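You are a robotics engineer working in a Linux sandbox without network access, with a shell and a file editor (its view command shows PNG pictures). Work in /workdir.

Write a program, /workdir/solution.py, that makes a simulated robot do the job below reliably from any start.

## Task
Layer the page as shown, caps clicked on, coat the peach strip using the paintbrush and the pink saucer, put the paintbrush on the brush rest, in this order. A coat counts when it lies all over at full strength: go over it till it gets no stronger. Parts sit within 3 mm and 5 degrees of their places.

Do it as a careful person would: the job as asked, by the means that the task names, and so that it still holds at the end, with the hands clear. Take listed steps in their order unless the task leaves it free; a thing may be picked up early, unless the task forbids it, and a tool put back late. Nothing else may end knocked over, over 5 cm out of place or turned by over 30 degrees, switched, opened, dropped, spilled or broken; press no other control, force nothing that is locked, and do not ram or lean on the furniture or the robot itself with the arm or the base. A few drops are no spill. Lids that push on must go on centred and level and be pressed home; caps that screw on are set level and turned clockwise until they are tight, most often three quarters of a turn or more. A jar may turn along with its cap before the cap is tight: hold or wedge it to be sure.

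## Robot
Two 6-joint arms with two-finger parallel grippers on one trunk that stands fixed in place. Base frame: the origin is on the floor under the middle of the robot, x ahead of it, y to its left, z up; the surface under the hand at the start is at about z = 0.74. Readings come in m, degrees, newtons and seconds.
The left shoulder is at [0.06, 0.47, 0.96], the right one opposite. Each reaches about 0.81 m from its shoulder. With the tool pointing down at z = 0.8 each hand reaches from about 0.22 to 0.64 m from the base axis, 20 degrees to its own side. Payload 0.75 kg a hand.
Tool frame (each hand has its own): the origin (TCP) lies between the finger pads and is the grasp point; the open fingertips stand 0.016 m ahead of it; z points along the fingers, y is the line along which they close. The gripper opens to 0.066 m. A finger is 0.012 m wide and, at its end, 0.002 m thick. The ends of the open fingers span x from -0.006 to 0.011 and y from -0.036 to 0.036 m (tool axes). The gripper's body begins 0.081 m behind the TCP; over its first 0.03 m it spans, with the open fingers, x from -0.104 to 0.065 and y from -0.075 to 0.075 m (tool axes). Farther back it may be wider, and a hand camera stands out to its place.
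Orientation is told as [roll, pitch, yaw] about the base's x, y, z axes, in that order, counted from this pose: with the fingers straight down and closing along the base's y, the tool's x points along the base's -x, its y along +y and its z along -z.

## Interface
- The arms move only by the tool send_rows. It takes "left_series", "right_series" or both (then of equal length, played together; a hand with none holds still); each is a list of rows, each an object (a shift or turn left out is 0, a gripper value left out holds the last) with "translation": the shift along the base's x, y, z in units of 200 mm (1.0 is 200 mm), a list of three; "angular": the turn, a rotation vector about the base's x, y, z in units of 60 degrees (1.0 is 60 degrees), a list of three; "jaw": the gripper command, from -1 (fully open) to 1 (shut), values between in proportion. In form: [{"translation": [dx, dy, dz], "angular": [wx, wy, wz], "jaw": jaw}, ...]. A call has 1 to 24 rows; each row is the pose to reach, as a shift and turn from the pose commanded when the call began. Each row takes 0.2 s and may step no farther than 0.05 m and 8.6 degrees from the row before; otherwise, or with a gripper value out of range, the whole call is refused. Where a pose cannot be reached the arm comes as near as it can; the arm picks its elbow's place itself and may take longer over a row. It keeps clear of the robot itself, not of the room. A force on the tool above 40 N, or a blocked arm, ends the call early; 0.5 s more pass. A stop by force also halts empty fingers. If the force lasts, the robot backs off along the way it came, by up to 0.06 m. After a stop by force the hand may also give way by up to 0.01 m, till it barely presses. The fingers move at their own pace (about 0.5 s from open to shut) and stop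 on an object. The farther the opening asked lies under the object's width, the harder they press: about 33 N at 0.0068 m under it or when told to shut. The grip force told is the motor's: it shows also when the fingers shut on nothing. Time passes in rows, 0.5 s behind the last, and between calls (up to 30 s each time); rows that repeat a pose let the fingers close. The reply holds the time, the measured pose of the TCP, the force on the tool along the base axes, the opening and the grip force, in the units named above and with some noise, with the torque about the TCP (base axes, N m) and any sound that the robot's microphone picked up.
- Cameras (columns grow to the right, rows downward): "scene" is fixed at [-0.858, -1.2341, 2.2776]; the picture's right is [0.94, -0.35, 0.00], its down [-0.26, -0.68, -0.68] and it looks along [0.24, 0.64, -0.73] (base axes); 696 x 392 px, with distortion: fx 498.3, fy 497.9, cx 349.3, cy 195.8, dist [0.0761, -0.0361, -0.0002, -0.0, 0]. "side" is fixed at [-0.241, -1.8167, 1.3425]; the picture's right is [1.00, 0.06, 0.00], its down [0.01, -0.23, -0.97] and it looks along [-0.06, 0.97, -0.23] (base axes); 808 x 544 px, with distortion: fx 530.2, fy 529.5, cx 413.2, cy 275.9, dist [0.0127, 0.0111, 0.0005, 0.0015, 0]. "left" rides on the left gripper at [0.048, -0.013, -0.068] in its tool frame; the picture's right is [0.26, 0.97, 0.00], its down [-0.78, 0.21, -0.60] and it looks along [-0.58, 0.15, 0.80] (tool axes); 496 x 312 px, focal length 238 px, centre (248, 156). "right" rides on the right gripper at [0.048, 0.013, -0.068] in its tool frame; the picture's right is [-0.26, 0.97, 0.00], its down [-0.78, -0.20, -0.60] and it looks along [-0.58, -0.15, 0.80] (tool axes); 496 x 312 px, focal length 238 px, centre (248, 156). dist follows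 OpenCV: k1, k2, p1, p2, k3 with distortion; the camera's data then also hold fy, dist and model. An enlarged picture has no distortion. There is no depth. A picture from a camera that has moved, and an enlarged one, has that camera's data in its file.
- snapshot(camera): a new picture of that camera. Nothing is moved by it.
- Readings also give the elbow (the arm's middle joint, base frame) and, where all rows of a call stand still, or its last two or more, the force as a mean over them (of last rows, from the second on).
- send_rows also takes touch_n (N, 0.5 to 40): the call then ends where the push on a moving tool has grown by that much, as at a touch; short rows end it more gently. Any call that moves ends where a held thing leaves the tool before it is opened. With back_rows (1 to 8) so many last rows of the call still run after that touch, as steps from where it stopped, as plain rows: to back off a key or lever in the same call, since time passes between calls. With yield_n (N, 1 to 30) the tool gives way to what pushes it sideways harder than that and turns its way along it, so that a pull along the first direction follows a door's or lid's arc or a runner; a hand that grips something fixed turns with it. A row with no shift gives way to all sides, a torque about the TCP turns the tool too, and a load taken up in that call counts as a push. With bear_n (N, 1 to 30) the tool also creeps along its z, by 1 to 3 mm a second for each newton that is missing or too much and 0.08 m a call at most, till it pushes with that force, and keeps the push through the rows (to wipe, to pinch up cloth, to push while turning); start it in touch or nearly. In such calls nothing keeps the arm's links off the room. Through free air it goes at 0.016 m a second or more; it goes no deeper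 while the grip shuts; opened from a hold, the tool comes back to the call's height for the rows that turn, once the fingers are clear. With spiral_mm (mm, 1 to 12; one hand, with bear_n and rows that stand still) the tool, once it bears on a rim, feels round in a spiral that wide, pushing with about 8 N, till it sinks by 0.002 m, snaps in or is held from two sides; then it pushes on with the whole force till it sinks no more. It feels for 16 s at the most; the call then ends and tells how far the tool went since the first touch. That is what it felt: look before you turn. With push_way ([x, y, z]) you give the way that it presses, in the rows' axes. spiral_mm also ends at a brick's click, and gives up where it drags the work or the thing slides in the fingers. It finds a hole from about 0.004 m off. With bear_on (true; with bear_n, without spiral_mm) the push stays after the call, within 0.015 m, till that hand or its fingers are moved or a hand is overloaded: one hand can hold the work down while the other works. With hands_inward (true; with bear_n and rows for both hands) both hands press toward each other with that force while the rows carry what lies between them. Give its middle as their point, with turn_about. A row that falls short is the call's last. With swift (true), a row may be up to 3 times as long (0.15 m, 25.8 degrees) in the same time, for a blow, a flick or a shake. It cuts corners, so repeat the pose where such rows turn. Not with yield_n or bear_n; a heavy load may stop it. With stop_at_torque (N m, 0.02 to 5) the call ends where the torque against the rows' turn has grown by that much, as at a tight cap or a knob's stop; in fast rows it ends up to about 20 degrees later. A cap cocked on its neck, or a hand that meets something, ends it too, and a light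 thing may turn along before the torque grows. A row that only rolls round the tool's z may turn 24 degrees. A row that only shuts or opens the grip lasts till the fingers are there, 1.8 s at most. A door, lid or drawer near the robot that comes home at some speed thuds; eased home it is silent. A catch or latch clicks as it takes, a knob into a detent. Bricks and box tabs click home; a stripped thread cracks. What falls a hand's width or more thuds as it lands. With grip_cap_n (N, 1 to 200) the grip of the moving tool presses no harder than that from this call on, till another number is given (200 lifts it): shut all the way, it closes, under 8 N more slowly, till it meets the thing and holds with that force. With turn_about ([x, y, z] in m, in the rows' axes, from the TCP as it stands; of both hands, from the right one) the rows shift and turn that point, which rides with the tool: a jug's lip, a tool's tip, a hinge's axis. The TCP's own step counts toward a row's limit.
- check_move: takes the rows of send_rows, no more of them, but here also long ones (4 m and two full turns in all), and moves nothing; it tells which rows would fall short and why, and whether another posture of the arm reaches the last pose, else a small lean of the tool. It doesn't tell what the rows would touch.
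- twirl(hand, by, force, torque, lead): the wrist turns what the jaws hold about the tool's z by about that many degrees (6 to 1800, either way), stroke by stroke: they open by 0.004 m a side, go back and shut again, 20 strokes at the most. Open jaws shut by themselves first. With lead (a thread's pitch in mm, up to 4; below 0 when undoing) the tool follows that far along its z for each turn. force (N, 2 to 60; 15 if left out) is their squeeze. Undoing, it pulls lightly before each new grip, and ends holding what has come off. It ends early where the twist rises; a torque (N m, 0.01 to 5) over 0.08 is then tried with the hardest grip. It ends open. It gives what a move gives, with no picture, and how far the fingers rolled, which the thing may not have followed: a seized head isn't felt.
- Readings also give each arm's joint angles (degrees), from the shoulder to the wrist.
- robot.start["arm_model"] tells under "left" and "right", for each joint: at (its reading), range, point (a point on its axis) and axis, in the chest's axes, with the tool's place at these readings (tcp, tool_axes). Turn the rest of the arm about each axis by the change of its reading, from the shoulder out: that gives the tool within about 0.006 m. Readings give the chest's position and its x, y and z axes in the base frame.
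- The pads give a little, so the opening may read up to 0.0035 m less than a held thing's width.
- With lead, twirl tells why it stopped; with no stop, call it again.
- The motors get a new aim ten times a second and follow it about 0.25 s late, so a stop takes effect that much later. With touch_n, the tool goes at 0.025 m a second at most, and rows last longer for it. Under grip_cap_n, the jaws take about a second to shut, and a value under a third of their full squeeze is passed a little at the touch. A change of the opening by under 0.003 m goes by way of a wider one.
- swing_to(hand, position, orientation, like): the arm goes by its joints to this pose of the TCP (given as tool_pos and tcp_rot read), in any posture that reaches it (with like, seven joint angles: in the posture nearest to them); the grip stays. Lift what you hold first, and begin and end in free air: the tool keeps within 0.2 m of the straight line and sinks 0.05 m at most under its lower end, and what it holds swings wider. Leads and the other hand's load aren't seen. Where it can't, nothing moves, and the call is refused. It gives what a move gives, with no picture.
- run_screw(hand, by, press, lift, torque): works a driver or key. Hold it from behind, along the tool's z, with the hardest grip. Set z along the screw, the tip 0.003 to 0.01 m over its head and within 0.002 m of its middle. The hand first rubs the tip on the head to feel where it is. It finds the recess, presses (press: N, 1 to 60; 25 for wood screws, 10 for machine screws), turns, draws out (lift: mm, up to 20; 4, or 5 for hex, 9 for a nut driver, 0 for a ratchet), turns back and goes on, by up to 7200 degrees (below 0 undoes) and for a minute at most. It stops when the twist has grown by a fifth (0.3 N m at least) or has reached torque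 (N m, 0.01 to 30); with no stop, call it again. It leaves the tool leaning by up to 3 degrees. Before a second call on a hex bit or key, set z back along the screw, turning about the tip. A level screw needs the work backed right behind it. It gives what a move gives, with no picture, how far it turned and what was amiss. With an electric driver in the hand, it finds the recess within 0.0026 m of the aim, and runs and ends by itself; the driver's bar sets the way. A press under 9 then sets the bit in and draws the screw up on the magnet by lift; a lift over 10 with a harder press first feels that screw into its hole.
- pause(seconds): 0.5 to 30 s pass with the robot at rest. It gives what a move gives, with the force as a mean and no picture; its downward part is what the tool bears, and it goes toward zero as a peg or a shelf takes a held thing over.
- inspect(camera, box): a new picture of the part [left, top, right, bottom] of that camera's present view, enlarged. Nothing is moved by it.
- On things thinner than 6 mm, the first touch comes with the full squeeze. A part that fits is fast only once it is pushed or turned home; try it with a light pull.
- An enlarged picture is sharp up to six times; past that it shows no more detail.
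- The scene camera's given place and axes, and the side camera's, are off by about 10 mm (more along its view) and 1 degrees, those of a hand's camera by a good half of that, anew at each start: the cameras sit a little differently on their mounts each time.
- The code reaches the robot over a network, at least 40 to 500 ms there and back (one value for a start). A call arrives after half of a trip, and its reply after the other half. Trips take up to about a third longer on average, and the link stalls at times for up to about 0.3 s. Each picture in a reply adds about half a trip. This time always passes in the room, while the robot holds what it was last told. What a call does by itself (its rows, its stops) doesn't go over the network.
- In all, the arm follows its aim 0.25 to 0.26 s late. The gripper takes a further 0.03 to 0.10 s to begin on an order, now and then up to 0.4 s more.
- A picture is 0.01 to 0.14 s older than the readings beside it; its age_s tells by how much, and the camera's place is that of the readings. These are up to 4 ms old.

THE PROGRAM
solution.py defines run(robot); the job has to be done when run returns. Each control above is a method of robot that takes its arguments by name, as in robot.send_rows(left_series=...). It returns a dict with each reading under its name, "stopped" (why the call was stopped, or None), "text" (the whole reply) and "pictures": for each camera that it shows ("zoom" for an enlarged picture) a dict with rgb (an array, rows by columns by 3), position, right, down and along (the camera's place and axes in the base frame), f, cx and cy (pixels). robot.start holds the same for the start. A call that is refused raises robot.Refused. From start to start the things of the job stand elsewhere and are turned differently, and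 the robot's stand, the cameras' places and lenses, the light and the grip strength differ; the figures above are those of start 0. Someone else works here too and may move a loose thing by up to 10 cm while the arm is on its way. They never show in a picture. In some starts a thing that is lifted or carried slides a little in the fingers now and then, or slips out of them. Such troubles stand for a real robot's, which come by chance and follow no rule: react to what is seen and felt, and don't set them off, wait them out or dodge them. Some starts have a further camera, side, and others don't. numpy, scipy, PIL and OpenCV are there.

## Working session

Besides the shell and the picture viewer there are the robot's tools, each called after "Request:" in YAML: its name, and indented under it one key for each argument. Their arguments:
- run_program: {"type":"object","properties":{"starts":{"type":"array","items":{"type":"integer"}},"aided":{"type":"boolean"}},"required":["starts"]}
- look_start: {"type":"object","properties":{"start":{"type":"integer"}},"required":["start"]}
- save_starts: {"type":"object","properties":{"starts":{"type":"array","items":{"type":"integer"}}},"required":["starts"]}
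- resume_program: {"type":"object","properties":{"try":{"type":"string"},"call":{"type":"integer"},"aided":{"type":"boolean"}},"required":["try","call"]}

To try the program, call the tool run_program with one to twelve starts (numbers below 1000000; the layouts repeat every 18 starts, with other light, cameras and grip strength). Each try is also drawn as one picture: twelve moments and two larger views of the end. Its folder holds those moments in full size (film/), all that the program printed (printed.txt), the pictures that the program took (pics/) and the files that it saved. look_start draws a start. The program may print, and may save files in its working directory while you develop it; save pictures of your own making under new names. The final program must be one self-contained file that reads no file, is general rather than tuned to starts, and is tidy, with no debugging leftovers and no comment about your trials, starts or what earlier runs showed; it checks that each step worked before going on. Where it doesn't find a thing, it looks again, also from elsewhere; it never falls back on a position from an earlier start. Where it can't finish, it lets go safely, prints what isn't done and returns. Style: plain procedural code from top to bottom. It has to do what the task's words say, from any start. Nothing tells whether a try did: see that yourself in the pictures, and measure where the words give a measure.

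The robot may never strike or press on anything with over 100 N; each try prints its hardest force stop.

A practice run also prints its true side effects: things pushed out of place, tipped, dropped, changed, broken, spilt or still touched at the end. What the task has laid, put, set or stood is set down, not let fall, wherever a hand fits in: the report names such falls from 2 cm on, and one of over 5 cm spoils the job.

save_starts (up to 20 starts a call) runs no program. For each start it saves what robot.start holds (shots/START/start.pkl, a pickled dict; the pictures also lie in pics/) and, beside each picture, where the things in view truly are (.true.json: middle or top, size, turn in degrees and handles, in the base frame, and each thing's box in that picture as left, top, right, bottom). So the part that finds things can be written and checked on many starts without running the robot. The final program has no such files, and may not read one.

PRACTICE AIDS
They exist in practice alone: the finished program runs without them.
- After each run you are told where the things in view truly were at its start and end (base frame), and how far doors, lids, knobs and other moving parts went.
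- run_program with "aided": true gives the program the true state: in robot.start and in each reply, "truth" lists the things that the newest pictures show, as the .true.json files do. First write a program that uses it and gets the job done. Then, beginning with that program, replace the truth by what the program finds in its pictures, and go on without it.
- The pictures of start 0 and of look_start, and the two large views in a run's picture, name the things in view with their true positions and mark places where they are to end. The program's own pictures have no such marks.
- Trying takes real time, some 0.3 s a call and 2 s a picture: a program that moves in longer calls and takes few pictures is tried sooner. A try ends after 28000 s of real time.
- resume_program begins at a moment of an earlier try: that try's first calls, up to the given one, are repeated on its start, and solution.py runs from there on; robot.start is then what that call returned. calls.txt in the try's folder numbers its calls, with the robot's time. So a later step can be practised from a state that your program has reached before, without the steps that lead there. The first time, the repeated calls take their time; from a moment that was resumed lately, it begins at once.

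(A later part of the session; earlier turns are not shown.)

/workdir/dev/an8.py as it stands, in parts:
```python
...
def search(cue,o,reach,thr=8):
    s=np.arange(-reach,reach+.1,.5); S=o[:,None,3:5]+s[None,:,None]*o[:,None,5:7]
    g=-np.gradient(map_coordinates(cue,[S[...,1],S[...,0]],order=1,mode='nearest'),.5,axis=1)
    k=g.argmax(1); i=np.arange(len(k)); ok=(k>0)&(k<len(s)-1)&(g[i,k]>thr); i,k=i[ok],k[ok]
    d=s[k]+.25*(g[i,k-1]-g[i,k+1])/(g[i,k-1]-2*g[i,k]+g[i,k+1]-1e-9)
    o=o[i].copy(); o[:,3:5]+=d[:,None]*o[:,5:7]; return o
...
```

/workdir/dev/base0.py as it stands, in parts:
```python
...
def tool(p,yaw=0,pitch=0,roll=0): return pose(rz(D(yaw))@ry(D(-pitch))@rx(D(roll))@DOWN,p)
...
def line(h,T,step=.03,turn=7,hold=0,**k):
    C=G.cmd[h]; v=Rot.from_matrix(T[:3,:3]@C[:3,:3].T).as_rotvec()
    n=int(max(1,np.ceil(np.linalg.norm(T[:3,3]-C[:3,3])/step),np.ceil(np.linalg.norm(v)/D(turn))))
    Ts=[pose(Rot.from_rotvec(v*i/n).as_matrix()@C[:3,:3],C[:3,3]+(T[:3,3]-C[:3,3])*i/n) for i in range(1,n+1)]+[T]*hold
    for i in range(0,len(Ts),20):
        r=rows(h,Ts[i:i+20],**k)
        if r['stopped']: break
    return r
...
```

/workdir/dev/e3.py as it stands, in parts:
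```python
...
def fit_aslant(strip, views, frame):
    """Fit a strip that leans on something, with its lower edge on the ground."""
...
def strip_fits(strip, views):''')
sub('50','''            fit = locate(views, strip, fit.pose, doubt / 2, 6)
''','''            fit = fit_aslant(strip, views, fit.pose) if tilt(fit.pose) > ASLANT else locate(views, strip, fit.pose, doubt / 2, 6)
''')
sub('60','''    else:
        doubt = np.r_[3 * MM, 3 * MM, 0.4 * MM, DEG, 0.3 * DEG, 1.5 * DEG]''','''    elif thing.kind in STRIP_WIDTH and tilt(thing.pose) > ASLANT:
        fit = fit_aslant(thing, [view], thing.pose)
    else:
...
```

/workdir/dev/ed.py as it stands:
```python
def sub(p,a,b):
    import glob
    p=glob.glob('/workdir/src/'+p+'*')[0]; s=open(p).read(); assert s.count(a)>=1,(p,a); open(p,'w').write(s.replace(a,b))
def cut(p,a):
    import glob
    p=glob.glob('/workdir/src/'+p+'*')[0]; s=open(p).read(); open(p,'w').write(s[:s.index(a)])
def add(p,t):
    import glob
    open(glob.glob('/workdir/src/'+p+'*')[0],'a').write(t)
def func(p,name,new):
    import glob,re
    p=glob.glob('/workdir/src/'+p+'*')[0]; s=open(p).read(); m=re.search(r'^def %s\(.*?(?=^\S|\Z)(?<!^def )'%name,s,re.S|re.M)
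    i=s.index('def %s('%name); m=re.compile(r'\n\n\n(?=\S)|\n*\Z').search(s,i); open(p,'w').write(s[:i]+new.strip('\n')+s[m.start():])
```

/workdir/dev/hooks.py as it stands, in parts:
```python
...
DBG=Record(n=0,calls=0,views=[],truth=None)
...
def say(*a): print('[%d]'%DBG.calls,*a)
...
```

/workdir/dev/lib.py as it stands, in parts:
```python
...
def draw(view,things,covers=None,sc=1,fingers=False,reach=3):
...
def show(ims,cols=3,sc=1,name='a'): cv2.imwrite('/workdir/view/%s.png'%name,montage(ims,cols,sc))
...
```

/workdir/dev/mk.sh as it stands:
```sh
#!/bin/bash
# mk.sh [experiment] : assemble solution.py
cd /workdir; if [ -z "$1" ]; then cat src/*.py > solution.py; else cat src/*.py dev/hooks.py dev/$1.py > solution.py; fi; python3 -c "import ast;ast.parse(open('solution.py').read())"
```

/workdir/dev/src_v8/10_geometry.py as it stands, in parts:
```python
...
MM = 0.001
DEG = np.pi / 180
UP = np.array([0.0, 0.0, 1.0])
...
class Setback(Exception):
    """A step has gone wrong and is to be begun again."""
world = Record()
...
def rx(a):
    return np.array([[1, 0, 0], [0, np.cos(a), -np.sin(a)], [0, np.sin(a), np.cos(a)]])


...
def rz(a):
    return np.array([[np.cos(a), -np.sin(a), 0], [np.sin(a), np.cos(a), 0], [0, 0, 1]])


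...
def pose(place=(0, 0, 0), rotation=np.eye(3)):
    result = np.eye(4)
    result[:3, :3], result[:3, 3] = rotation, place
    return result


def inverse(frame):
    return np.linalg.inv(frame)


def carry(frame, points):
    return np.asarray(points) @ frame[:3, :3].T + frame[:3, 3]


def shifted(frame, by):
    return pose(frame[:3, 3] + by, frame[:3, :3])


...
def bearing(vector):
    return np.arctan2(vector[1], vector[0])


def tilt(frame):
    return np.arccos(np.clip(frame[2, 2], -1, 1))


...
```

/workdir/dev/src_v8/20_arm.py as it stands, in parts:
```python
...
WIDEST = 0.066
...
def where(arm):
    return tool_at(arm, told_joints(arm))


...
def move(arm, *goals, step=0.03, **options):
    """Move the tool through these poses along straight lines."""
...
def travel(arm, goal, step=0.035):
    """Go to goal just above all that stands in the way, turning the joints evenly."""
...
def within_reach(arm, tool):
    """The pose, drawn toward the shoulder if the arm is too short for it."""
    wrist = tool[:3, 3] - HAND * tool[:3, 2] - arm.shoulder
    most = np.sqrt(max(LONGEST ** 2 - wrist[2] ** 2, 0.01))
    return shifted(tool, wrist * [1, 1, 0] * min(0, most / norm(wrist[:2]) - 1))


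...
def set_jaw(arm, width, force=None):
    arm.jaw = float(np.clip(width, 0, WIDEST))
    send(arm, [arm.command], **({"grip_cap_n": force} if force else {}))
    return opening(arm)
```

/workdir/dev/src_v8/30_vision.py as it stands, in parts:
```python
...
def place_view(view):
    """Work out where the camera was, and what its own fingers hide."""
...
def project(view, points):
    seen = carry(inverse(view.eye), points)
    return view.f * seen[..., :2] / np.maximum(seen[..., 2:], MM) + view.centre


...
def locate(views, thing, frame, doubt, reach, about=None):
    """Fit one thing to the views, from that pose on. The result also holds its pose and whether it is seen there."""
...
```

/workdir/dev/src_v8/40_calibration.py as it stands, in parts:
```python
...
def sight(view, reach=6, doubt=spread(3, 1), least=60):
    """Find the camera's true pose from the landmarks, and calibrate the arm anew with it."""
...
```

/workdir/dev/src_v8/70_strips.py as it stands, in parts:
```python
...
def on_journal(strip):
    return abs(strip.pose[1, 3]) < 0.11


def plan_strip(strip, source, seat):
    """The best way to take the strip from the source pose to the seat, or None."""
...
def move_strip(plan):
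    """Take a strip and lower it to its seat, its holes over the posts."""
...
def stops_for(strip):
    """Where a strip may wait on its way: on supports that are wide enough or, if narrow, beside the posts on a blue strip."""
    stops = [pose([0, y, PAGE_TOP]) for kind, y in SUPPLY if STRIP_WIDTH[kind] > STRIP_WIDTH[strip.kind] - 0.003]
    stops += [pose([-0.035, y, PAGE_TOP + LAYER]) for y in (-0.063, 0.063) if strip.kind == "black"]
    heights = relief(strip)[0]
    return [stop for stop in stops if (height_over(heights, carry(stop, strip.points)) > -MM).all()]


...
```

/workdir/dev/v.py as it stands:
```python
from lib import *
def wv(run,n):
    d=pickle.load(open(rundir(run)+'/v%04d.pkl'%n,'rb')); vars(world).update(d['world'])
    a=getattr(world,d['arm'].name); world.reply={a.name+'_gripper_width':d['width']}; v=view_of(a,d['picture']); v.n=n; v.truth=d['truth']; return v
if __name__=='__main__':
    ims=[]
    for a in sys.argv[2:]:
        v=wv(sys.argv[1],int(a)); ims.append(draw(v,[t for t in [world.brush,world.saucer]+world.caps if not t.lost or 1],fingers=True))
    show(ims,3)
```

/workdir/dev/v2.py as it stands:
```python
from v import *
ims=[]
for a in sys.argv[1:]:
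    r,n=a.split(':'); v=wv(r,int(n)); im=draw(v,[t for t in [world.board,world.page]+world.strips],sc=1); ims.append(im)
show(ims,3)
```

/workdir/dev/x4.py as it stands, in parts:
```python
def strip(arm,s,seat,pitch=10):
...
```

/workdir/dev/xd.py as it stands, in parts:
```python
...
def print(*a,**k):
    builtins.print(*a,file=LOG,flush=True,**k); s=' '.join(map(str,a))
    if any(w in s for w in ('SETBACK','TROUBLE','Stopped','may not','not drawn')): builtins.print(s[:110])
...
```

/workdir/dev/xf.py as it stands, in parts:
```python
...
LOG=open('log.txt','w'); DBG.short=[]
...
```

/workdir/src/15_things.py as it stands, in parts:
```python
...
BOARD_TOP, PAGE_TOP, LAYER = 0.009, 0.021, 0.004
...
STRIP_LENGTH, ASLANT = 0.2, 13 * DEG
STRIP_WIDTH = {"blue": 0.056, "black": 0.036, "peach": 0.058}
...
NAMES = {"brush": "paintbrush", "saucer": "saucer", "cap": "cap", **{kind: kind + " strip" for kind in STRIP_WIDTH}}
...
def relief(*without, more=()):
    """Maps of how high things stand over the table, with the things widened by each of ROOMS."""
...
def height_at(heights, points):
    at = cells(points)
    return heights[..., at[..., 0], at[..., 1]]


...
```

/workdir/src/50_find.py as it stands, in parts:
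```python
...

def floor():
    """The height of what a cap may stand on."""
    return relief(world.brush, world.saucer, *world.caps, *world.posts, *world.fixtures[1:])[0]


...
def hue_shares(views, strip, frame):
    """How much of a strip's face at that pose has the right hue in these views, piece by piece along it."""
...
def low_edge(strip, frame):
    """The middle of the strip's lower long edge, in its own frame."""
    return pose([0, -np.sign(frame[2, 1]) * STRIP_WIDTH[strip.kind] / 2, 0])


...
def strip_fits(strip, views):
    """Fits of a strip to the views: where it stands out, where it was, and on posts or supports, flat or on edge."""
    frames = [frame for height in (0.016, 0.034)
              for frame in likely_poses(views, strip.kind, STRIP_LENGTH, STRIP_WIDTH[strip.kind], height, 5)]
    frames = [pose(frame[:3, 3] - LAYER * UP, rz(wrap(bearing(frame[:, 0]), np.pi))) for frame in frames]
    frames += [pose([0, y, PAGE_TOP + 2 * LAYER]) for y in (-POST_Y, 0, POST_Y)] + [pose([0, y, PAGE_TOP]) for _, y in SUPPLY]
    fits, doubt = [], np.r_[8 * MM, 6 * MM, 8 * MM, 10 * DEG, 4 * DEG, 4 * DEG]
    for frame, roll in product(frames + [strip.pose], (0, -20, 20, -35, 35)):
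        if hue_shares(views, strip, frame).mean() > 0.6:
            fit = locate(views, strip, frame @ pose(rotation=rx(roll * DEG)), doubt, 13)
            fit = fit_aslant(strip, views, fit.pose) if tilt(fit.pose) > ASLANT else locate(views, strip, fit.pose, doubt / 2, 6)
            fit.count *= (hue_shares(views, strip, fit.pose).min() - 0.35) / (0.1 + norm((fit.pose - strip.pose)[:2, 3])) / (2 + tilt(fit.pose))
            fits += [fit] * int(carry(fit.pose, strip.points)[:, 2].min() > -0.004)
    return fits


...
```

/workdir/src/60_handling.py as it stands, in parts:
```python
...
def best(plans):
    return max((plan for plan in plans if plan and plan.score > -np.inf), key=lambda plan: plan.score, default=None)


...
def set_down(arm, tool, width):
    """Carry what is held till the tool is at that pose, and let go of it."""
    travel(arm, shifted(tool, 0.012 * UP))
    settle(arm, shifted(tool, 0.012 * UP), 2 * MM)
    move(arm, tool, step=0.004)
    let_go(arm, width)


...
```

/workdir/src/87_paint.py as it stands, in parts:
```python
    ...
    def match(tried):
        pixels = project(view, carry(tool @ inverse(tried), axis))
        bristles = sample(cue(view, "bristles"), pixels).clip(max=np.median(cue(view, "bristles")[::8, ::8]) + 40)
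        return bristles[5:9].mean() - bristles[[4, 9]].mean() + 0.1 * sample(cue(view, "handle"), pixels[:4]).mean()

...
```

```bash
cd /workdir/dev; cat > t64.py <<'E'
from v import *
r='074_start71'; vs=[wv(r,k) for k in (145,154,156,159)]; arm=vs[-1].arm; sight(vs[-1])
for v in vs: v.arm=arm; place_view(v)
s=world.strips[2]; s.pose=pose([.010,.285,.020],rx(31*DEG))@pose([0,0,-.002]); ims=[]
for v in vs:
    im=draw(v,[s],[],sc=3,reach=4); c=(project(v,s.pose[:3,3])*3).astype(int); c=np.clip(c,[330,300],[496*3-330,312*3-300]); ims.append(im[c[1]-300:c[1]+300,c[0]-330:c[0]+330])
show(ims,2)
for roll in (15,22,31,40):
    f=fit_aslant(s,vs[1:],pose([.010,.285,.020],rx(roll*DEG))); print(roll,(carry(f.pose,[0,0,.002])*1e3).round(1),round(tilt(f.pose)/DEG),f.count,round(f.share,2),f.seen,hue_shares(vs[1:],s,f.pose).round(2))
    f=fit_aslant(s,vs[:1],pose([.010,.285,.020],rx(roll*DEG))); print('  ',(carry(f.pose,[0,0,.002])*1e3).round(1),round(tilt(f.pose)/DEG),f.count,round(f.share,2),f.seen)
s.pose=pose([.0124,.2872,.0122],rx(20*DEG))
for f in sorted(strip_fits(s,vs[1:]),key=lambda f:-f.count)[:8]: print((carry(f.pose,[0,0,.002])*1e3).round(1),round(tilt(f.pose)/DEG),round(f.count),len(f.fitting),round(f.share,2),f.seen)
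E
python3 t64.py
```

```text
15 [  7.  287.9   7.8] 10 167 0.57 False [0.97 0.98 1.   1.   1.   0.99 0.99 0.99]
   [ 19.8 286.9  12.5] 5 110 0.8 True
22 [ 10.  285.8  18.2] 25 158 0.52 True [1.   0.98 0.97 0.98 0.96 0.97 0.97 0.99]
   [  6.7 284.9  20.6] 34 110 0.8 True
31 [ 10.1 285.8  18.5] 26 160 0.52 True [0.99 0.98 0.98 0.98 0.96 0.97 0.97 0.99]
   [  6.5 284.9  20.7] 34 108 0.78 True
40 [ 10.  285.8  18.6] 26 162 0.53 True [0.99 0.99 0.99 0.98 0.96 0.97 0.97 0.99]
   [  6.2 284.9  20.7] 34 108 0.78 True
[  7.3 287.7   4.9] 19 497 188 0.69 True
[  7.3 287.7   5. ] 19 496 188 0.68 True
[  6.6 287.7   5. ] 20 479 186 0.66 True
[ 10.  285.8  18.4] 26 399 163 0.53 True
[ 10.  285.8  18.4] 26 399 163 0.53 True
[ 10.  285.8  18.4] 26 399 163 0.53 True
[ 10.  285.8  18.4] 26 399 163 0.53 True
[  9.9 285.8  18.4] 26 399 163 0.53 True
```

View /workdir/view/a.png

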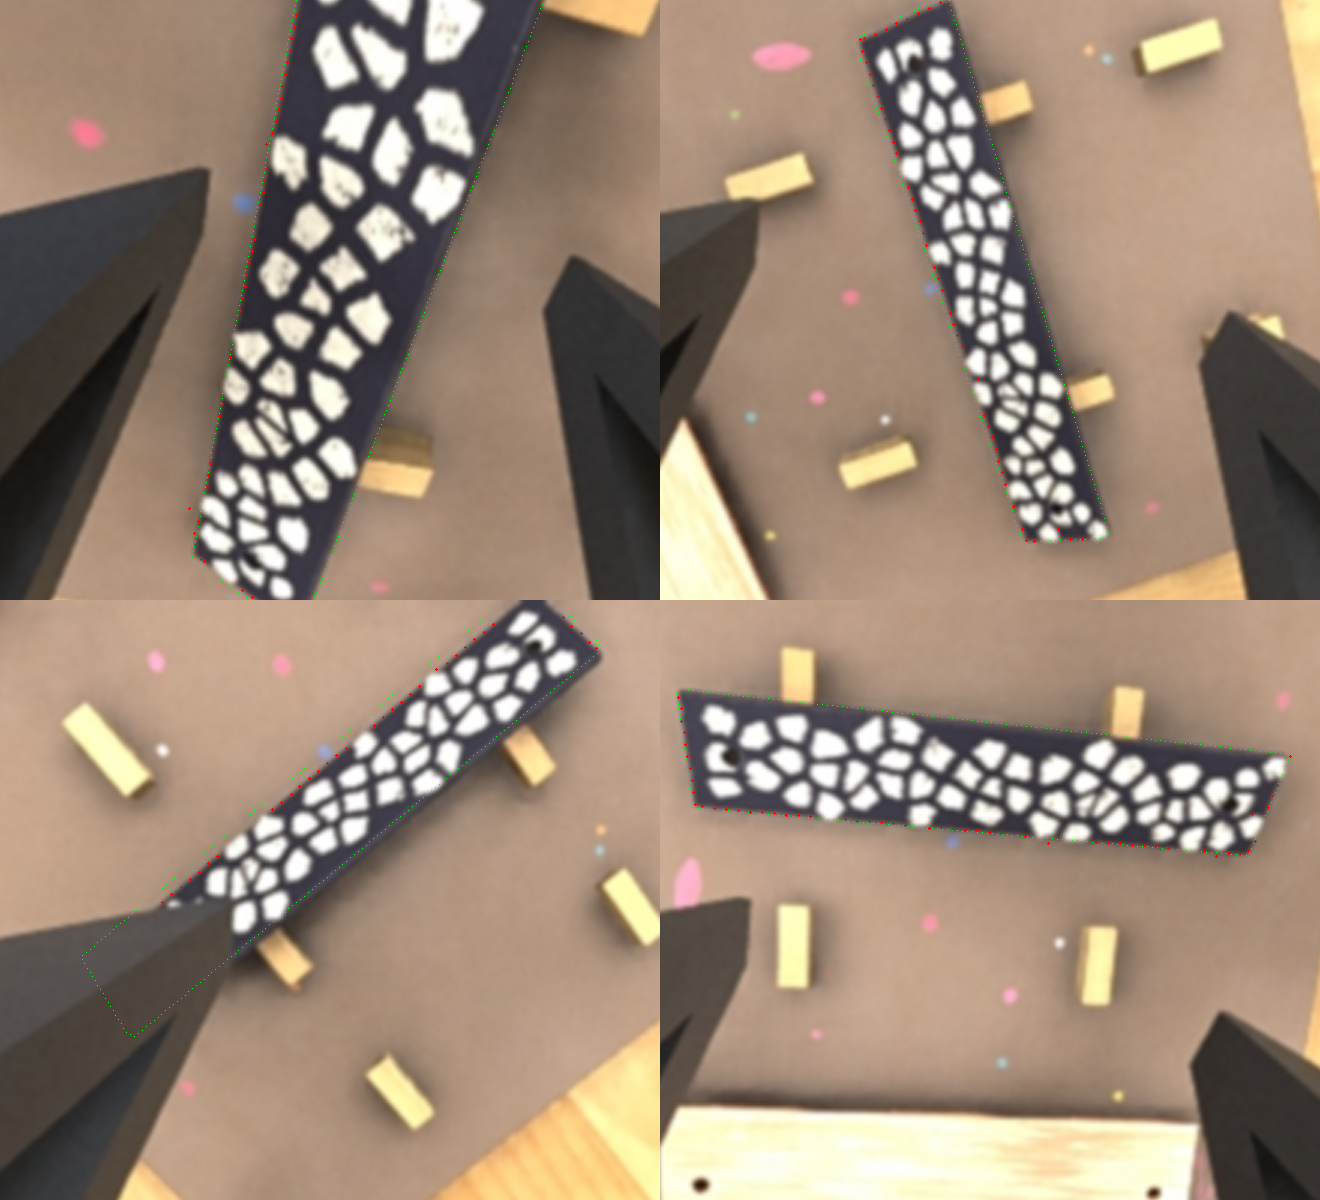

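```bash
cd /workdir/dev; cat > e4.py <<'E'
from ed import *
func('50','fit_aslant','''
def edge_gap(strip, frame, heights):
    """How high the lower edge of a strip at that pose is over the ground there or close by."""
    lines = [np.linspace([-0.1, y, 0], [0.1, y, 0], 11) for y in (-4 * MM, 0, 4 * MM)]
    edge = frame @ low_edge(strip, frame)
    return min((np.median(edge[2, 3] + edge[2, 0] * line[:, 0] - height_at(heights, carry(edge, line))) for line in lines), key=abs)


def fit_aslant(strip, views, frame, heights):
    """Fit a strip that leans on something, with its lower edge on the ground."""
    frame = shifted(frame, -edge_gap(strip, frame, heights) * UP)
    pivot = pose((frame @ low_edge(strip, frame))[:3, 3], rz(bearing(frame[:, 0])))
    return locate(views, strip, frame, np.r_[4 * MM, 4 * MM, 0.2 * MM, 12 * DEG, DEG, 2 * DEG], 9, pivot)
''')
sub('50','''            fit = fit_aslant(strip, views, fit.pose) if tilt(fit.pose) > ASLANT else locate(views, strip, fit.pose, doubt / 2, 6)
''','''            fit = locate(views, strip, fit.pose, doubt / 2, 6)
            if tilt(fit.pose) > ASLANT:
                fit = fit_aslant(strip, views, fit.pose, heights)
''')
sub('50','''int(carry(fit.pose, strip.points)[:, 2].min() > -0.004)''','''int(edge_gap(strip, fit.pose, heights) > -0.005)''')
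sub('50','''    fits, doubt = [], np.r_[8 * MM, 6 * MM, 8 * MM, 10 * DEG, 4 * DEG, 4 * DEG]
''','''    fits, heights, doubt = [], floor(strip), np.r_[8 * MM, 6 * MM, 8 * MM, 10 * DEG, 4 * DEG, 4 * DEG]
''')
sub('50','''def floor():
    """The height of what a cap may stand on."""
    return relief(world.brush,''','''def floor(*without):
    """The height of what a thing may lie on."""
    return relief(*without, world.brush,''')
sub('60','fit_aslant(thing, [view], thing.pose)','fit_aslant(thing, [view], thing.pose, floor(thing))')
E
python3 e4.py; python3 t63.py 071 074; python3 - <<'E'
from v import *
import re
for r in ('071_start44','070_start44'):
  for l in open('/workdir/runs/%s/log.txt'%r):
    m=re.match(r'\[(\d+)\]\s+loc see_before_g (.*)',l)
    if re.search('TAKE|held|SETB',l): print(l.strip()[:100])
    if m: v=wv(r,int(m[1])); print('      tool roll',round(np.arcsin(v.tool[2,1])/DEG))
E
```

```text
071_start44 82 blue old [ 4 77 20] 0 22 new True [ 4. 77. 22.] 23 true (array([ 4., 77., 21.]), -90.0, 22) 6s
071_start44 115 blue old [  1 138  22] 1 1 new True [  1. 138.  24.] 1 true (array([  1., 138.,  23.]), -89.0, 0) 6s
071_start44 149 blue old [  4 -76  22] 1 2 new True [  4. -75.  25.] 3 true (array([  3., -75.,  23.]), -90.0, 1) 6s
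071_start44 187 black old [ 3 48 32] 0 29 new True [ 3. 48. 35.] 29 true (array([ 3., 49., 35.]), -90.0, 27) 7s
071_start44 207 black old [ -1 137  20] 0 1 new True [ -1. 137.  22.] 1 true (array([ -1., 137.,  23.]), -90.0, 0) 7s
071_start44 238 black old [ 3 78 18] 0 32 new True [ 3. 79. 18.] 31 true (array([ 3., 79., 20.]), -90.0, 31) 5s
071_start44 257 black old [ -3 136  20] 0 0 new True [ -3. 136.  22.] 0 true (array([ -3., 136.,  23.]), -90.0, 0) 6s
071_start44 288 peach old [ 3 72 23] 0 30 new True [ 3. 73. 25.] 30 true (array([ 3., 73., 25.]), -90.0, 29) 9s
071_start44 307 peach old [ -2 137  21] 0 1 new True [ -2. 137.  23.] 1 true (array([ -2., 137.,  23.]), -90.0, 0) 7s
074_start60 186 peach old [  0 139  22] 0 1 new True [ -0. 139.  24.] 1 true (array([  0., 139.,  23.]), -90.0, 0) 7s
074_start71 124 black old [  9 286  16] 0 19 new True [  9. 286.  17.] 21 true (array([  9., 285.,  20.]), -90.0, 30) 7s
074_start71 159 black old [  9 288  10] 0 27 new True [ 10. 286.  18.] 26 true (array([ 10., 285.,  20.]), -90.0, 31) 7s
[64] TAKE left blue [  0 225  21] tilt 0 yaw 0 pitch 10 w 0.066 score 6.29
      tool roll 0
[70]   held 0.0555 [-0.2 -0.1  0.5  0.1 -0.3  0. ]
[75] SETBACK something has slipped from the fingers
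[82] TAKE left peach [  0 138  21] tilt 0 yaw 0 pitch 10 w 0.066 score 7.08
      tool roll 0
[89]   held 0.0574 [ 1.   0.   0.8 -0.  -0.4  0.1]
[99] TAKE left blue [ 4 77 20] tilt 22 yaw 0 pitch 10 w 0.066 score 4.88
      tool roll -12
[104]   held 0.0547 [-0.3 -0.1 -0.8 -0.3 -0.1  0.1]
[115] TAKE left blue [  1 138  22] tilt 0 yaw 0 pitch 10 w 0.066 score 6.38
      tool roll 0
[120]   held 0.0555 [-0.2  0.   1.1  0.3  0.2 -0.1]
[131] TAKE right blue [   0 -150   21] tilt 0 yaw 0 pitch 10 w 0.066 score 6.20
      tool roll 0
[137]   held 0.0555 [ 0.2  0.1 -0.2  0.1 -0.3 -0.1]
[142] SETBACK something has slipped from the fingers
[149] TAKE right blue [  4 -76  22] tilt 2 yaw 0 pitch 9 w 0.066 score 4.27
      tool roll -2
[156]   held 0.0555 [ 0.   0.3  1.  -0.8 -0.3  0.2]
[168] TAKE left black [  0 305  21] tilt 0 yaw 0 pitch 0 w 0.049999999999999996 score 6.65
      tool roll 0
[175]   held 0.0353 [ 2.   0.2  0.9  0.3 -0.3  0.1]
[180] SETBACK something has slipped from the fingers
[187] TAKE left black [ 3 48 32] tilt 29 yaw 0 pitch 0 w 0.049999999999999996 score 4.46
      tool roll -9
[194]   held 0.0336 [-1.6  0.1 -0.9 -0.8  0.4  0.1]
[207] TAKE left black [ -1 137  20] tilt 0 yaw 0 pitch 10 w 0.049999999999999996 score 6.85
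      tool roll 0
[213]   held 0.0353 [-0.1  0.2 -0.8  0.3  0.3 -0.1]
[221] TAKE left black [  0 375  21] tilt 0 yaw 0 pitch 0 w 0.049999999999999996 score 6.50
      tool roll 0
[226]   held 0.0353 [ 0.2  0.2  1.6  0.3 -0.3  0.1]
[231] SETBACK something has slipped from the fingers
[238] TAKE left black [ 3 78 18] tilt 32 yaw 0 pitch 10 w 0.049999999999999996 score 3.30
      tool roll -23
[246]   held 0.0353 [-3.4  0.1 -3.7 -0.5  0.1 -0. ]
[257] TAKE left black [ -3 136  20] tilt 0 yaw 0 pitch 10 w 0.049999999999999996 score 6.77
      tool roll -1
[264]   held 0.0353 [-0.5  0.3 -0.7  0.2 -0.1 -0. ]
[271] TAKE left peach [  0 225  21] tilt 0 yaw 0 pitch 10 w 0.066 score 6.94
      tool roll -1
[276]   held 0.0574 [-0.4  0.   1.   0.1 -0.   0. ]
[281] SETBACK something has slipped from the fingers
[288] TAKE left peach [ 3 72 23] tilt 30 yaw 0 pitch 10 w 0.066 score 4.84
      tool roll -21
[296]   held 0.057 [-1.2 -0.2 -1.7 -0.7 -0.1  0.3]
[307] TAKE left peach [ -2 137  21] tilt 1 yaw 0 pitch 10 w 0.066 score 7.03
      tool roll -2
[313]   held 0.0574 [-0.6  0.2  0.9 -0.9 -0.1  0.2]
[64] TAKE left blue [  0 225  21] tilt 0 yaw 0 pitch 10 w 0.066 score 6.29
      tool roll 0
[70]   held 0.0555 [-0.2 -0.   0.4  0.  -0.3  0. ]
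[75] SETBACK something has slipped from the fingers
```

```bash
cd /workdir/dev; cat > e5.py <<'E'
from ed import *
func('70','right_strip','''
def right_strip(strip):
    """Take a strip that lies aslant as if it lay flatter, and let it down on supports; or first make room beside it."""
    roll, edge = np.arcsin(strip.pose[2, 1]), low_edge(strip, strip.pose)
    stops = [stop for stop in stops_for(strip) if stop[2, 3] == PAGE_TOP]
    for less, lift in product((10 * DEG, 16 * DEG, 22 * DEG), (0, 2 * MM, 4 * MM)):
        source = shifted(strip.pose @ edge @ pose(rotation=rx(-np.clip(roll, -less, less))) @ inverse(edge), lift * UP)
        plan = best(plan_strip(strip, source, stop) for stop in stops)
        if plan:
            plan.tool = shifted(plan.tool, -lift * UP)
            take(plan)
            set_down(plan.arm, shifted(plan.seat @ plan.grip, plan.drop * UP), plan.width)
            strip.lost = True
            return
    y = strip.pose[1, 3]
    plan = best(plan_strip(other, other.pose, stop) for other in world.strips
                if other is not strip and not on_journal(other) and abs(other.pose[1, 3] - y) < 0.09
                for stop in stops_for(other) if abs(stop[1, 3] - y) > 0.11 and stop[2, 3] == PAGE_TOP)
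    if not plan:
        strip.lost = True
        raise Setback("no arm can bring the %s to its place" % NAMES[strip.kind])
    move_strip(plan)
''')
E
python3 e5.py; cat > xex.py <<'E'
DBG.most=30; DBG.todo={0,1,2,3,4}; DBG.rng=None
_take4=take
def take(plan):
    _take4(plan)
    if DBG.rng is None: DBG.rng=np.random.default_rng(int(abs(world.robot.start['left_tool_pos'][0]*1e4+world.robot.start['right_tool_pos'][1]*1e6)))
    i=world.strips.index(plan.thing) if plan.thing.kind in STRIP_WIDTH else -1
    if i in DBG.todo and sys._getframe(1).f_code.co_name=='move_strip':
        DBG.todo.remove(i); f=DBG.rng.uniform(0.04,.85)
        arm=plan.arm; a=where(arm); b=shifted(plan.seat@arm.grip,(0.05-plan.seat[2,3])*UP)
        g=pose(a[:3,3]*(1-f)+b[:3,3]*f,rz(DBG.rng.normal(0,2*DEG))@b[:3,:3]); g[2,3]=b[2,3]; g[0,3]+=DBG.rng.uniform(0,.02)
        travel(arm,within_reach(arm,g)); say('DROP',plan.thing.kind,round(f,2)); set_jaw(arm,WIDEST); move(arm,within_reach(arm,shifted(g,.015*UP)))
        r=world.robot.snapshot(camera='scene')
        for t in r['truth']:
            if plan.thing.kind in t['name'] and 'strip' in t['name']: say('   truth',((np.array(t['centre'])-DBG.J)*1e3).round(),t.get('yaw'),t.get('tilt'))
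        set_jaw(arm,0)
_keep5=keep_trying
def keep_trying(step,*a):
    if step.__name__=='cap_post': builtins.print('LAYERS DONE'); raise SystemExit
    return _keep5(step,*a)
def print(*a,**k):
    builtins.print(*a,file=LOG,flush=True,**k); s=' '.join(map(str,a))
    if any(w in s for w in ('SETBACK','TROUBLE','Stopped')) and 'slipped' not in s: builtins.print(s[:110])
E
cat xf.py xex.py > xe.py; cd ..; dev/mk.sh xe
```

```text
(no output)
```

Request:
run_program:
  starts: [89,76,85,73]
  aided: true

```text
start 89: the program ran to its end; ended at 375 s after 166 calls; force stops 0; side effects: none; picture: runs/075_start89/film.png
truly, at the start (base frame, m): blue strip middle [0.44, 0.175, 0.763], turned -90.0 degrees; blue strip middle [0.44, -0.2, 0.763], turned -90.0 degrees; black strip middle [0.44, 0.255, 0.763], turned -90.0 degrees; black strip middle [0.44, 0.325, 0.763], turned -90.0 degrees; peach strip middle [0.44, 0.088, 0.763], turned -90.0 degrees; post cap middle [0.266, -0.243, 0.746], turned -118.0 degrees; post cap middle [0.27, -0.159, 0.746], turned -47.0 degrees; post cap middle [0.323, -0.524, 0.746], turned 4.0 degrees; post cap middle [0.293, -0.374, 0.755], turned 114.0 degrees; post cap middle [0.555, -0.486, 0.746], turned 33.0 degrees; post cap middle [0.363, -0.53, 0.746], turned -10.0 degrees; paintbrush middle [0.314, -0.316, 0.756], turned 102.0 degrees; pink saucer middle [0.508, -0.412, 0.755], turned 165.0 degrees; brush rest top [0.415, -0.285, 0.765], turned 90.0 degrees; paintbrush bristles middle [0.293, -0.214, 0.754], turned to 0.1 degrees (shut -45.0, open 45.0); journal with brass posts middle [0.44, -0.05, 0.765], turned -90.0 degrees
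truly, at the end (base frame, m): blue strip middle [0.444, 0.132, 0.76], turned -92.0 degrees; blue strip middle [0.441, -0.09, 0.763], turned -90.0 degrees; black strip middle [0.44, 0.255, 0.763], turned -90.0 degrees; black strip middle [0.44, 0.325, 0.763], turned -90.0 degrees; peach strip middle [0.439, 0.091, 0.765], turned -90.0 degrees; post cap middle [0.266, -0.243, 0.746], turned -118.0 degrees; post cap middle [0.27, -0.159, 0.746], turned -47.0 degrees; post cap middle [0.323, -0.524, 0.746], turned 4.0 degrees; post cap middle [0.293, -0.374, 0.755], turned 114.0 degrees; post cap middle [0.555, -0.486, 0.746], turned 33.0 degrees; post cap middle [0.363, -0.53, 0.746], turned -10.0 degrees; paintbrush middle [0.477, -0.576, 0.747], turned 15.0 degrees; pink saucer middle [0.508, -0.412, 0.755], turned 165.0 degrees; brush rest top [0.415, -0.285, 0.765], turned 90.0 degrees; paintbrush bristles middle [0.579, -0.549, 0.746], turned to 0.1 degrees (shut -45.0, open 45.0)
truly, parts that move: paintbrush bristles turns from -45 (shut) to 45 (open) degrees: 0.1 at the start, 0.1 to 0.1 on the way, 0.1 at the end
[128] SETBACK the fingers missed the blue strip
[136] SETBACK no arm can bring the blue strip to its place
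[143] SETBACK no arm can bring the blue strip to its place
[150] SETBACK no arm can bring the blue strip to its place
[157] SETBACK no arm can bring the blue strip to its place
[164] SETBACK no arm can bring the blue strip to its place
[164] TROUBLE no arm can bring the blue strip to its place
Stopped: no arm can bring the blue strip to its place. Not done: laying the blue layer; laying the black layer

start 76: the program ran to its end; ended at 829 s after 317 calls; force stops 0; side effects: none; picture: runs/075_start76/film.png
truly, at the start (base frame, m): blue strip middle [0.54, 0.175, 0.763], turned -90.0 degrees; blue strip middle [0.54, -0.2, 0.763], turned -90.0 degrees; black strip middle [0.54, 0.255, 0.763], turned -90.0 degrees; black strip middle [0.54, 0.325, 0.763], turned -90.0 degrees; peach strip middle [0.54, 0.088, 0.763], turned -90.0 degrees; post cap middle [0.402, -0.341, 0.755], turned 114.0 degrees; post cap middle [0.608, -0.264, 0.755], turned -167.0 degrees; post cap middle [0.354, -0.07, 0.746], turned -26.0 degrees; post cap middle [0.571, -0.253, 0.755], turned 94.0 degrees; post cap middle [0.443, -0.146, 0.755], turned -25.0 degrees; post cap middle [0.407, -0.379, 0.755], turned -78.0 degrees; paintbrush middle [0.517, -0.285, 0.77], turned 0.0 degrees; pink saucer middle [0.682, -0.378, 0.755], turned -63.0 degrees; brush rest top [0.515, -0.285, 0.765], turned 90.0 degrees; journal with brass posts middle [0.54, -0.05, 0.765], turned -90.0 degrees; brown work board middle [0.54, -0.05, 0.755], turned -90.0 degrees
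truly, at the end (base frame, m): blue strip middle [0.539, -0.01, 0.763], turned -90.0 degrees; blue strip middle [0.54, -0.09, 0.763], turned -90.0 degrees; black strip middle [0.539, -0.09, 0.767], turned -90.0 degrees; black strip middle [0.539, -0.011, 0.767], turned -90.0 degrees; peach strip middle [0.545, 0.033, 0.761], turned -90.0 degrees; post cap middle [0.402, -0.341, 0.755], turned 114.0 degrees; post cap middle [0.608, -0.264, 0.755], turned -166.0 degrees; post cap middle [0.354, -0.07, 0.746], turned -26.0 degrees; post cap middle [0.571, -0.253, 0.755], turned 94.0 degrees; post cap middle [0.407, -0.379, 0.755], turned -78.0 degrees; paintbrush middle [0.517, -0.285, 0.77], turned 0.0 degrees; pink saucer middle [0.682, -0.378, 0.755], turned -63.0 degrees; brush rest top [0.515, -0.285, 0.765], turned 90.0 degrees; paintbrush bristles middle [0.622, -0.285, 0.771], turned to 0.1 degrees (shut -45.0, open 45.0)
truly, parts that move: paintbrush bristles turns from -45 (shut) to 45 (open) degrees: 0.1 at the start, 0.1 to 0.1 on the way, 0.1 at the end
[171] SETBACK the black strip has moved
[266] SETBACK no arm can bring the peach strip to its place
[274] SETBACK no arm can bring the peach strip to its place
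[283] SETBACK no arm can bring the peach strip to its place
[291] SETBACK no arm can bring the peach strip to its place
[299] SETBACK no arm can bring the peach strip to its place
[308] SETBACK no arm can bring the peach strip to its place
[316] SETBACK no arm can bring the peach strip to its place
[316] TROUBLE no arm can bring the peach strip to its place
Stopped: no arm can bring the peach strip to its place. Not done: laying the peach layer; capping post 1; capp

start 85: the program ran to its end; ended at 331 s after 144 calls; force stops 0; side effects: none; picture: runs/075_start85/film.png
truly, at the start (base frame, m): blue strip middle [0.54, 0.375, 0.763], turned -90.0 degrees; blue strip middle [0.54, 0.0, 0.763], turned -90.0 degrees; black strip middle [0.54, 0.455, 0.763], turned -90.0 degrees; black strip middle [0.54, 0.525, 0.763], turned -90.0 degrees; peach strip middle [0.54, 0.288, 0.763], turned -90.0 degrees; post cap middle [0.364, 0.009, 0.746], turned 94.0 degrees; post cap middle [0.362, 0.115, 0.746], turned -33.0 degrees; post cap middle [0.431, -0.106, 0.755], turned 98.0 degrees; paintbrush middle [0.482, -0.06, 0.768], turned -38.0 degrees; pink saucer middle [0.573, -0.202, 0.755], turned -112.0 degrees; brush rest top [0.515, -0.085, 0.765], turned 90.0 degrees; paintbrush bristles middle [0.564, -0.125, 0.764], turned to -0.3 degrees (shut -45.0, open 45.0); journal with brass posts middle [0.54, 0.15, 0.765], turned -90.0 degrees; brown work board middle [0.54, 0.15, 0.755], turned -90.0 degrees
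truly, at the end (base frame, m): blue strip middle [0.552, 0.3, 0.767], turned -89.0 degrees; blue strip middle [0.549, 0.047, 0.755], turned -90.0 degrees; black strip middle [0.54, 0.455, 0.763], turned -90.0 degrees; black strip middle [0.54, 0.525, 0.763], turned -90.0 degrees; peach strip middle [0.54, 0.288, 0.763], turned -90.0 degrees; post cap middle [0.482, -0.067, 0.755], turned -96.0 degrees; post cap middle [0.364, 0.009, 0.746], turned 94.0 degrees; post cap middle [0.425, -0.262, 0.755], turned 142.0 degrees; post cap middle [0.561, -0.125, 0.755], turned -168.0 degrees; paintbrush middle [0.542, -0.345, 0.747], turned -15.0 degrees; pink saucer middle [0.573, -0.202, 0.755], turned -112.0 degrees; brush rest top [0.515, -0.085, 0.765], turned 90.0 degrees; paintbrush bristles middle [0.643, -0.372, 0.746], turned to 0.1 degrees (shut -45.0, open 45.0); journal with brass posts middle [0.54, 0.15, 0.765], turned -90.0 degrees
truly, parts that move: paintbrush bristles turns from -45 (shut) to 45 (open) degrees: -0.3 at the start, -0.8 to 0.1 on the way, 0.1 at the end
[103] SETBACK no arm can bring the blue strip to its place
[111] SETBACK no arm can bring the blue strip to its place
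[119] SETBACK no arm can bring the blue strip to its place
[127] SETBACK no arm can bring the blue strip to its place
[135] SETBACK no arm can bring the blue strip to its place
[143] SETBACK no arm can bring the blue strip to its place
[143] TROUBLE no arm can bring the blue strip to its place
Stopped: no arm can bring the blue strip to its place. Not done: laying the blue layer; laying the black layer

start 73: the program ran to its end; ended at 682 s after 315 calls; force stops 0; side effects: none; picture: runs/075_start73/film.png
truly, at the start (base frame, m): blue strip middle [0.49, 0.225, 0.763], turned -90.0 degrees; blue strip middle [0.49, -0.15, 0.763], turned -90.0 degrees; black strip middle [0.49, 0.305, 0.763], turned -90.0 degrees; black strip middle [0.49, 0.375, 0.763], turned -90.0 degrees; peach strip middle [0.49, 0.138, 0.763], turned -90.0 degrees; post cap middle [0.586, -0.211, 0.755], turned -135.0 degrees; post cap middle [0.389, -0.484, 0.746], turned 69.0 degrees; post cap middle [0.484, -0.098, 0.755], turned 112.0 degrees; post cap middle [0.322, -0.239, 0.746], turned -135.0 degrees; post cap middle [0.333, -0.177, 0.747], turned -97.0 degrees; paintbrush middle [0.467, -0.235, 0.77], turned 0.0 degrees; pink saucer middle [0.575, -0.388, 0.755], turned -132.0 degrees; brush rest top [0.465, -0.235, 0.765], turned 90.0 degrees; journal with brass posts middle [0.49, 0.0, 0.765], turned -90.0 degrees; brown work board middle [0.49, 0.0, 0.755], turned -90.0 degrees; paintbrush bristles middle [0.572, -0.235, 0.771], turned to 0.1 degrees (shut -45.0, open 45.0)
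truly, at the end (base frame, m): blue strip middle [0.49, 0.039, 0.763], turned -90.0 degrees; blue strip middle [0.49, -0.04, 0.763], turned -90.0 degrees; black strip middle [0.49, -0.041, 0.767], turned -90.0 degrees; black strip middle [0.491, 0.04, 0.767], turned -90.0 degrees; peach strip middle [0.49, -0.001, 0.771], turned -90.0 degrees; post cap middle [0.389, -0.484, 0.746], turned 69.0 degrees; paintbrush middle [0.467, -0.235, 0.77], turned 0.0 degrees; pink saucer middle [0.575, -0.388, 0.755], turned -132.0 degrees; brush rest top [0.465, -0.235, 0.765], turned 90.0 degrees; journal with brass posts middle [0.49, -0.001, 0.765], turned -90.0 degrees; brown work board middle [0.49, 0.0, 0.755], turned -90.0 degrees; paintbrush bristles middle [0.572, -0.235, 0.771], turned to 0.1 degrees (shut -45.0, open 45.0); leaflet middle [0.819, -0.095, 0.873], turned -109.0 degrees
truly, parts that move: paintbrush bristles turns from -45 (shut) to 45 (open) degrees: 0.1 at the start, 0.1 to 0.1 on the way, 0.1 at the end
LAYERS DONE
```

```bash
cd /workdir/dev; for s in 89 76 85 73; do echo == $s; grep "DROP\|truth\|FIND b[l]\|FIND p\|TAKE .* \(bl\|pe\)\|SETBACK [^s]" ../runs/075_start$s/log.txt | grep -v "truth .* 23.\] -90.0 0" | cut -c1-90 | head -32; done; python3 v2.py 075_start89:121 075_start89:132 075_start76:261 075_start76:266 075_start85:98 075_start85:103
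```

```text
== 89
[66] TAKE right blue [   0 -150   21] tilt 0 yaw 0 pitch 10 w 0.066 score 6.37
[72] DROP blue 0.77
[83] FIND blue True [  3 -72  21] 0 1
[83] TAKE right blue [  3 -72  21] tilt 0 yaw 0 pitch 10 w 0.066 score 4.45
[98] TAKE left blue [  0 225  21] tilt 0 yaw 0 pitch 10 w 0.066 score 6.16
[106] DROP blue 0.24
[109]    truth [  5. 181.  22.] -92.0 21
[117] FIND blue True [  5 181  19] -2 20
[117] TAKE left blue [  5 181  19] tilt 20 yaw -2 pitch 51 w 0.066 score -0.58
[128] SETBACK the fingers missed the blue strip
[136] FIND blue True [  4 181  17] -2 17
[136] SETBACK no arm can bring the blue strip to its place
[143] FIND blue True [  4 181  17] -2 17
[143] SETBACK no arm can bring the blue strip to its place
[150] FIND blue True [  4 181  17] -2 16
[150] SETBACK no arm can bring the blue strip to its place
[157] FIND blue True [  4 181  17] -2 16
[157] SETBACK no arm can bring the blue strip to its place
[164] FIND blue True [  4 181  18] -2 18
[164] SETBACK no arm can bring the blue strip to its place
== 76
[50] TAKE right blue [   0 -150   21] tilt 0 yaw 0 pitch 10 w 0.066 score 6.33
[57] DROP blue 0.8
[60]    truth [  3. -70.  24.] -91.0 24
[68] FIND blue True [  3 -69  19] -1 4
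[68] TAKE right blue [  3 -69  19] tilt 4 yaw 0 pitch 11 w 0.066 score 4.42
[96] TAKE left blue [  0 225  21] tilt 0 yaw 0 pitch 29 w 0.066 score 5.24
[103] DROP blue 0.05
[116] FIND blue True [  8 217  22] 0 0
[116] TAKE left blue [  8 217  22] tilt 0 yaw 0 pitch 30 w 0.066 score 5.25
[132] TAKE left black [  0 305  21] tilt 0 yaw 0 pitch 10 w 0.049999999999999996 score 6.8
[138] DROP black 0.11
[141]    truth [  0. 276.  18.] -87.0 23
[149] FIND black True [ -1 277  16] 3 24
[149] TAKE left black [  0 375  21] tilt 0 yaw 0 pitch 10 w 0.049999999999999996 score 6.7
[156] DROP black 0.79
[159]    truth [  0. 276.  18.] -87.0 23
[159]    truth [-21. 124.  27.] -90.0 0
[169] FIND black True [-21 123  24] 0 1
[169] TAKE left black [ -1 277  16] tilt 23 yaw 2 pitch 10 w 0.049999999999999996 score 5.
[171] SETBACK the black strip has moved
[178] FIND black True [-27 261   9] 1 1
[178] TAKE left black [-27 261   9] tilt 0 yaw 0 pitch 10 w 0.049999999999999996 score 4.8
[196] TAKE right black [-34  62  24] tilt 0 yaw 0 pitch 19 w 0.049999999999999996 score 5.
[210] TAKE left black [-21 123  24] tilt 1 yaw 0 pitch 9 w 0.049999999999999996 score 5.06
[230] FIND black True [  2 226  21] 2 2
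[230] TAKE left black [  2 226  21] tilt 1 yaw 1 pitch 20 w 0.049999999999999996 score 6.1
[248] TAKE left peach [  0 138  21] tilt 0 yaw 0 pitch 39 w 0.066 score 5.27
[254] DROP peach 0.45
[257]    truth [ 5. 83. 21.] -90.0 21
[266] FIND peach True [ 5 82 19] 0 19
[266] SETBACK no arm can bring the peach strip to its place
[274] FIND peach True [ 5 83 19] 0 21
== 85
[66] TAKE left blue [  0 225  21] tilt 0 yaw 0 pitch 10 w 0.066 score 6.29
[74] DROP blue 0.4
[77]    truth [ 12. 150.  27.] -89.0 0
[85] FIND blue True [ 12 150  26] 1 1
[85] TAKE left blue [   0 -150   21] tilt 0 yaw 0 pitch 29 w 0.066 score 5.46
[91] DROP blue 0.4
[94]    truth [ 12. 150.  27.] -89.0 0
[94]    truth [   9. -103.   15.] -90.0 8
[103] FIND blue True [   8 -104   13] 0 8
[103] SETBACK no arm can bring the blue strip to its place
[111] FIND blue True [   8 -104   14] 0 10
[111] SETBACK no arm can bring the blue strip to its place
[119] FIND blue True [   8 -104   14] 0 10
[119] SETBACK no arm can bring the blue strip to its place
[127] FIND blue True [   8 -104   14] 0 10
[127] SETBACK no arm can bring the blue strip to its place
[135] FIND blue True [   8 -104   14] 0 9
[135] SETBACK no arm can bring the blue strip to its place
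[143] FIND blue True [   8 -104   14] 0 10
[143] SETBACK no arm can bring the blue strip to its place
== 73
[50] TAKE right blue [   0 -150   21] tilt 0 yaw 0 pitch 10 w 0.066 score 6.33
[57] DROP blue 0.81
[60]    truth [ 14. -70.  24.] -90.0 16
[68] FIND blue True [ 15 -69  19] 0 20
[68] TAKE right blue [ 15 -69  19] tilt 19 yaw 0 pitch 11 w 0.066 score 3.12
[89] FIND blue True [   3 -148   23] -1 2
[89] TAKE right blue [   3 -148   23] tilt 2 yaw -1 pitch 10 w 0.066 score 6.33
[110] TAKE left blue [  0 225  21] tilt 0 yaw 0 pitch 10 w 0.066 score 6.20
[119] DROP blue 0.39
[122]    truth [  6. 153.  27.] -91.0 0
[130] FIND blue True [  6 154  24] -1 0
[130] TAKE left blue [  6 154  24] tilt 0 yaw 0 pitch 9 w 0.066 score 4.28
[149] TAKE left black [  0 305  21] tilt 0 yaw 0 pitch 10 w 0.049999999999999996 score 6.6
[156] DROP black 0.24
[159]    truth [  5. 253.  18.] -90.0 22
[167] FIND black True [  6 253  15] 0 20
[167] TAKE left black [  0 375  21] tilt 0 yaw 0 pitch 10 w 0.049999999999999996 score 6.5
[177] DROP black 0.73
[180]    truth [  5. 253.  18.] -90.0 22
[180]    truth [  9. 125.  27.] -93.0 0
[190] FIND black True [  9 126  24] -3 6
[190] TAKE left black [  9 126  24] tilt 5 yaw -3 pitch 10 w 0.049999999999999996 score 4.
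[205] TAKE left black [  6 253  15] tilt 19 yaw 0 pitch 10 w 0.049999999999999996 score 4.
[223] FIND black True [ -1 225  19] 0 1
[223] TAKE left black [ -1 225  19] tilt 0 yaw 0 pitch 20 w 0.049999999999999996 score 5.9
[241] TAKE left peach [  0 138  21] tilt 0 yaw 0 pitch 10 w 0.066 score 6.92
[249] DROP peach 0.67
[252]    truth [16. 72. 25.] -90.0 29
[262] FIND peach True [16 71 23] 0 29
[262] TAKE left peach [16 71 23] tilt 29 yaw 0 pitch 10 w 0.066 score 5.10
[279] FIND peach True [16 73 22] 0 27
[279] TAKE left peach [16 73 22] tilt 27 yaw 0 pitch 10 w 0.066 score 5.10Traceback (most recent call last):
  File "/workdir/dev/v2.py", line 4, in <module>
    r,n=a.split(':'); v=wv(r,int(n)); im=draw(v,[t for t in [world.board,world.page]+world.strips],sc=1); ims.append(im)
                        ~~^^^^^^^^^^
  File "/workdir/dev/v.py", line 3, in wv
    d=pickle.load(open(rundir(run)+'/v%04d.pkl'%n,'rb')); vars(world).update(d['world'])
                  ~~~~^^^^^^^^^^^^^^^^^^^^^^^^^^^^^^^^^
FileNotFoundError: [Errno 2] No such file or directory: '/workdir/runs/075_start89/v0121.pkl'
```

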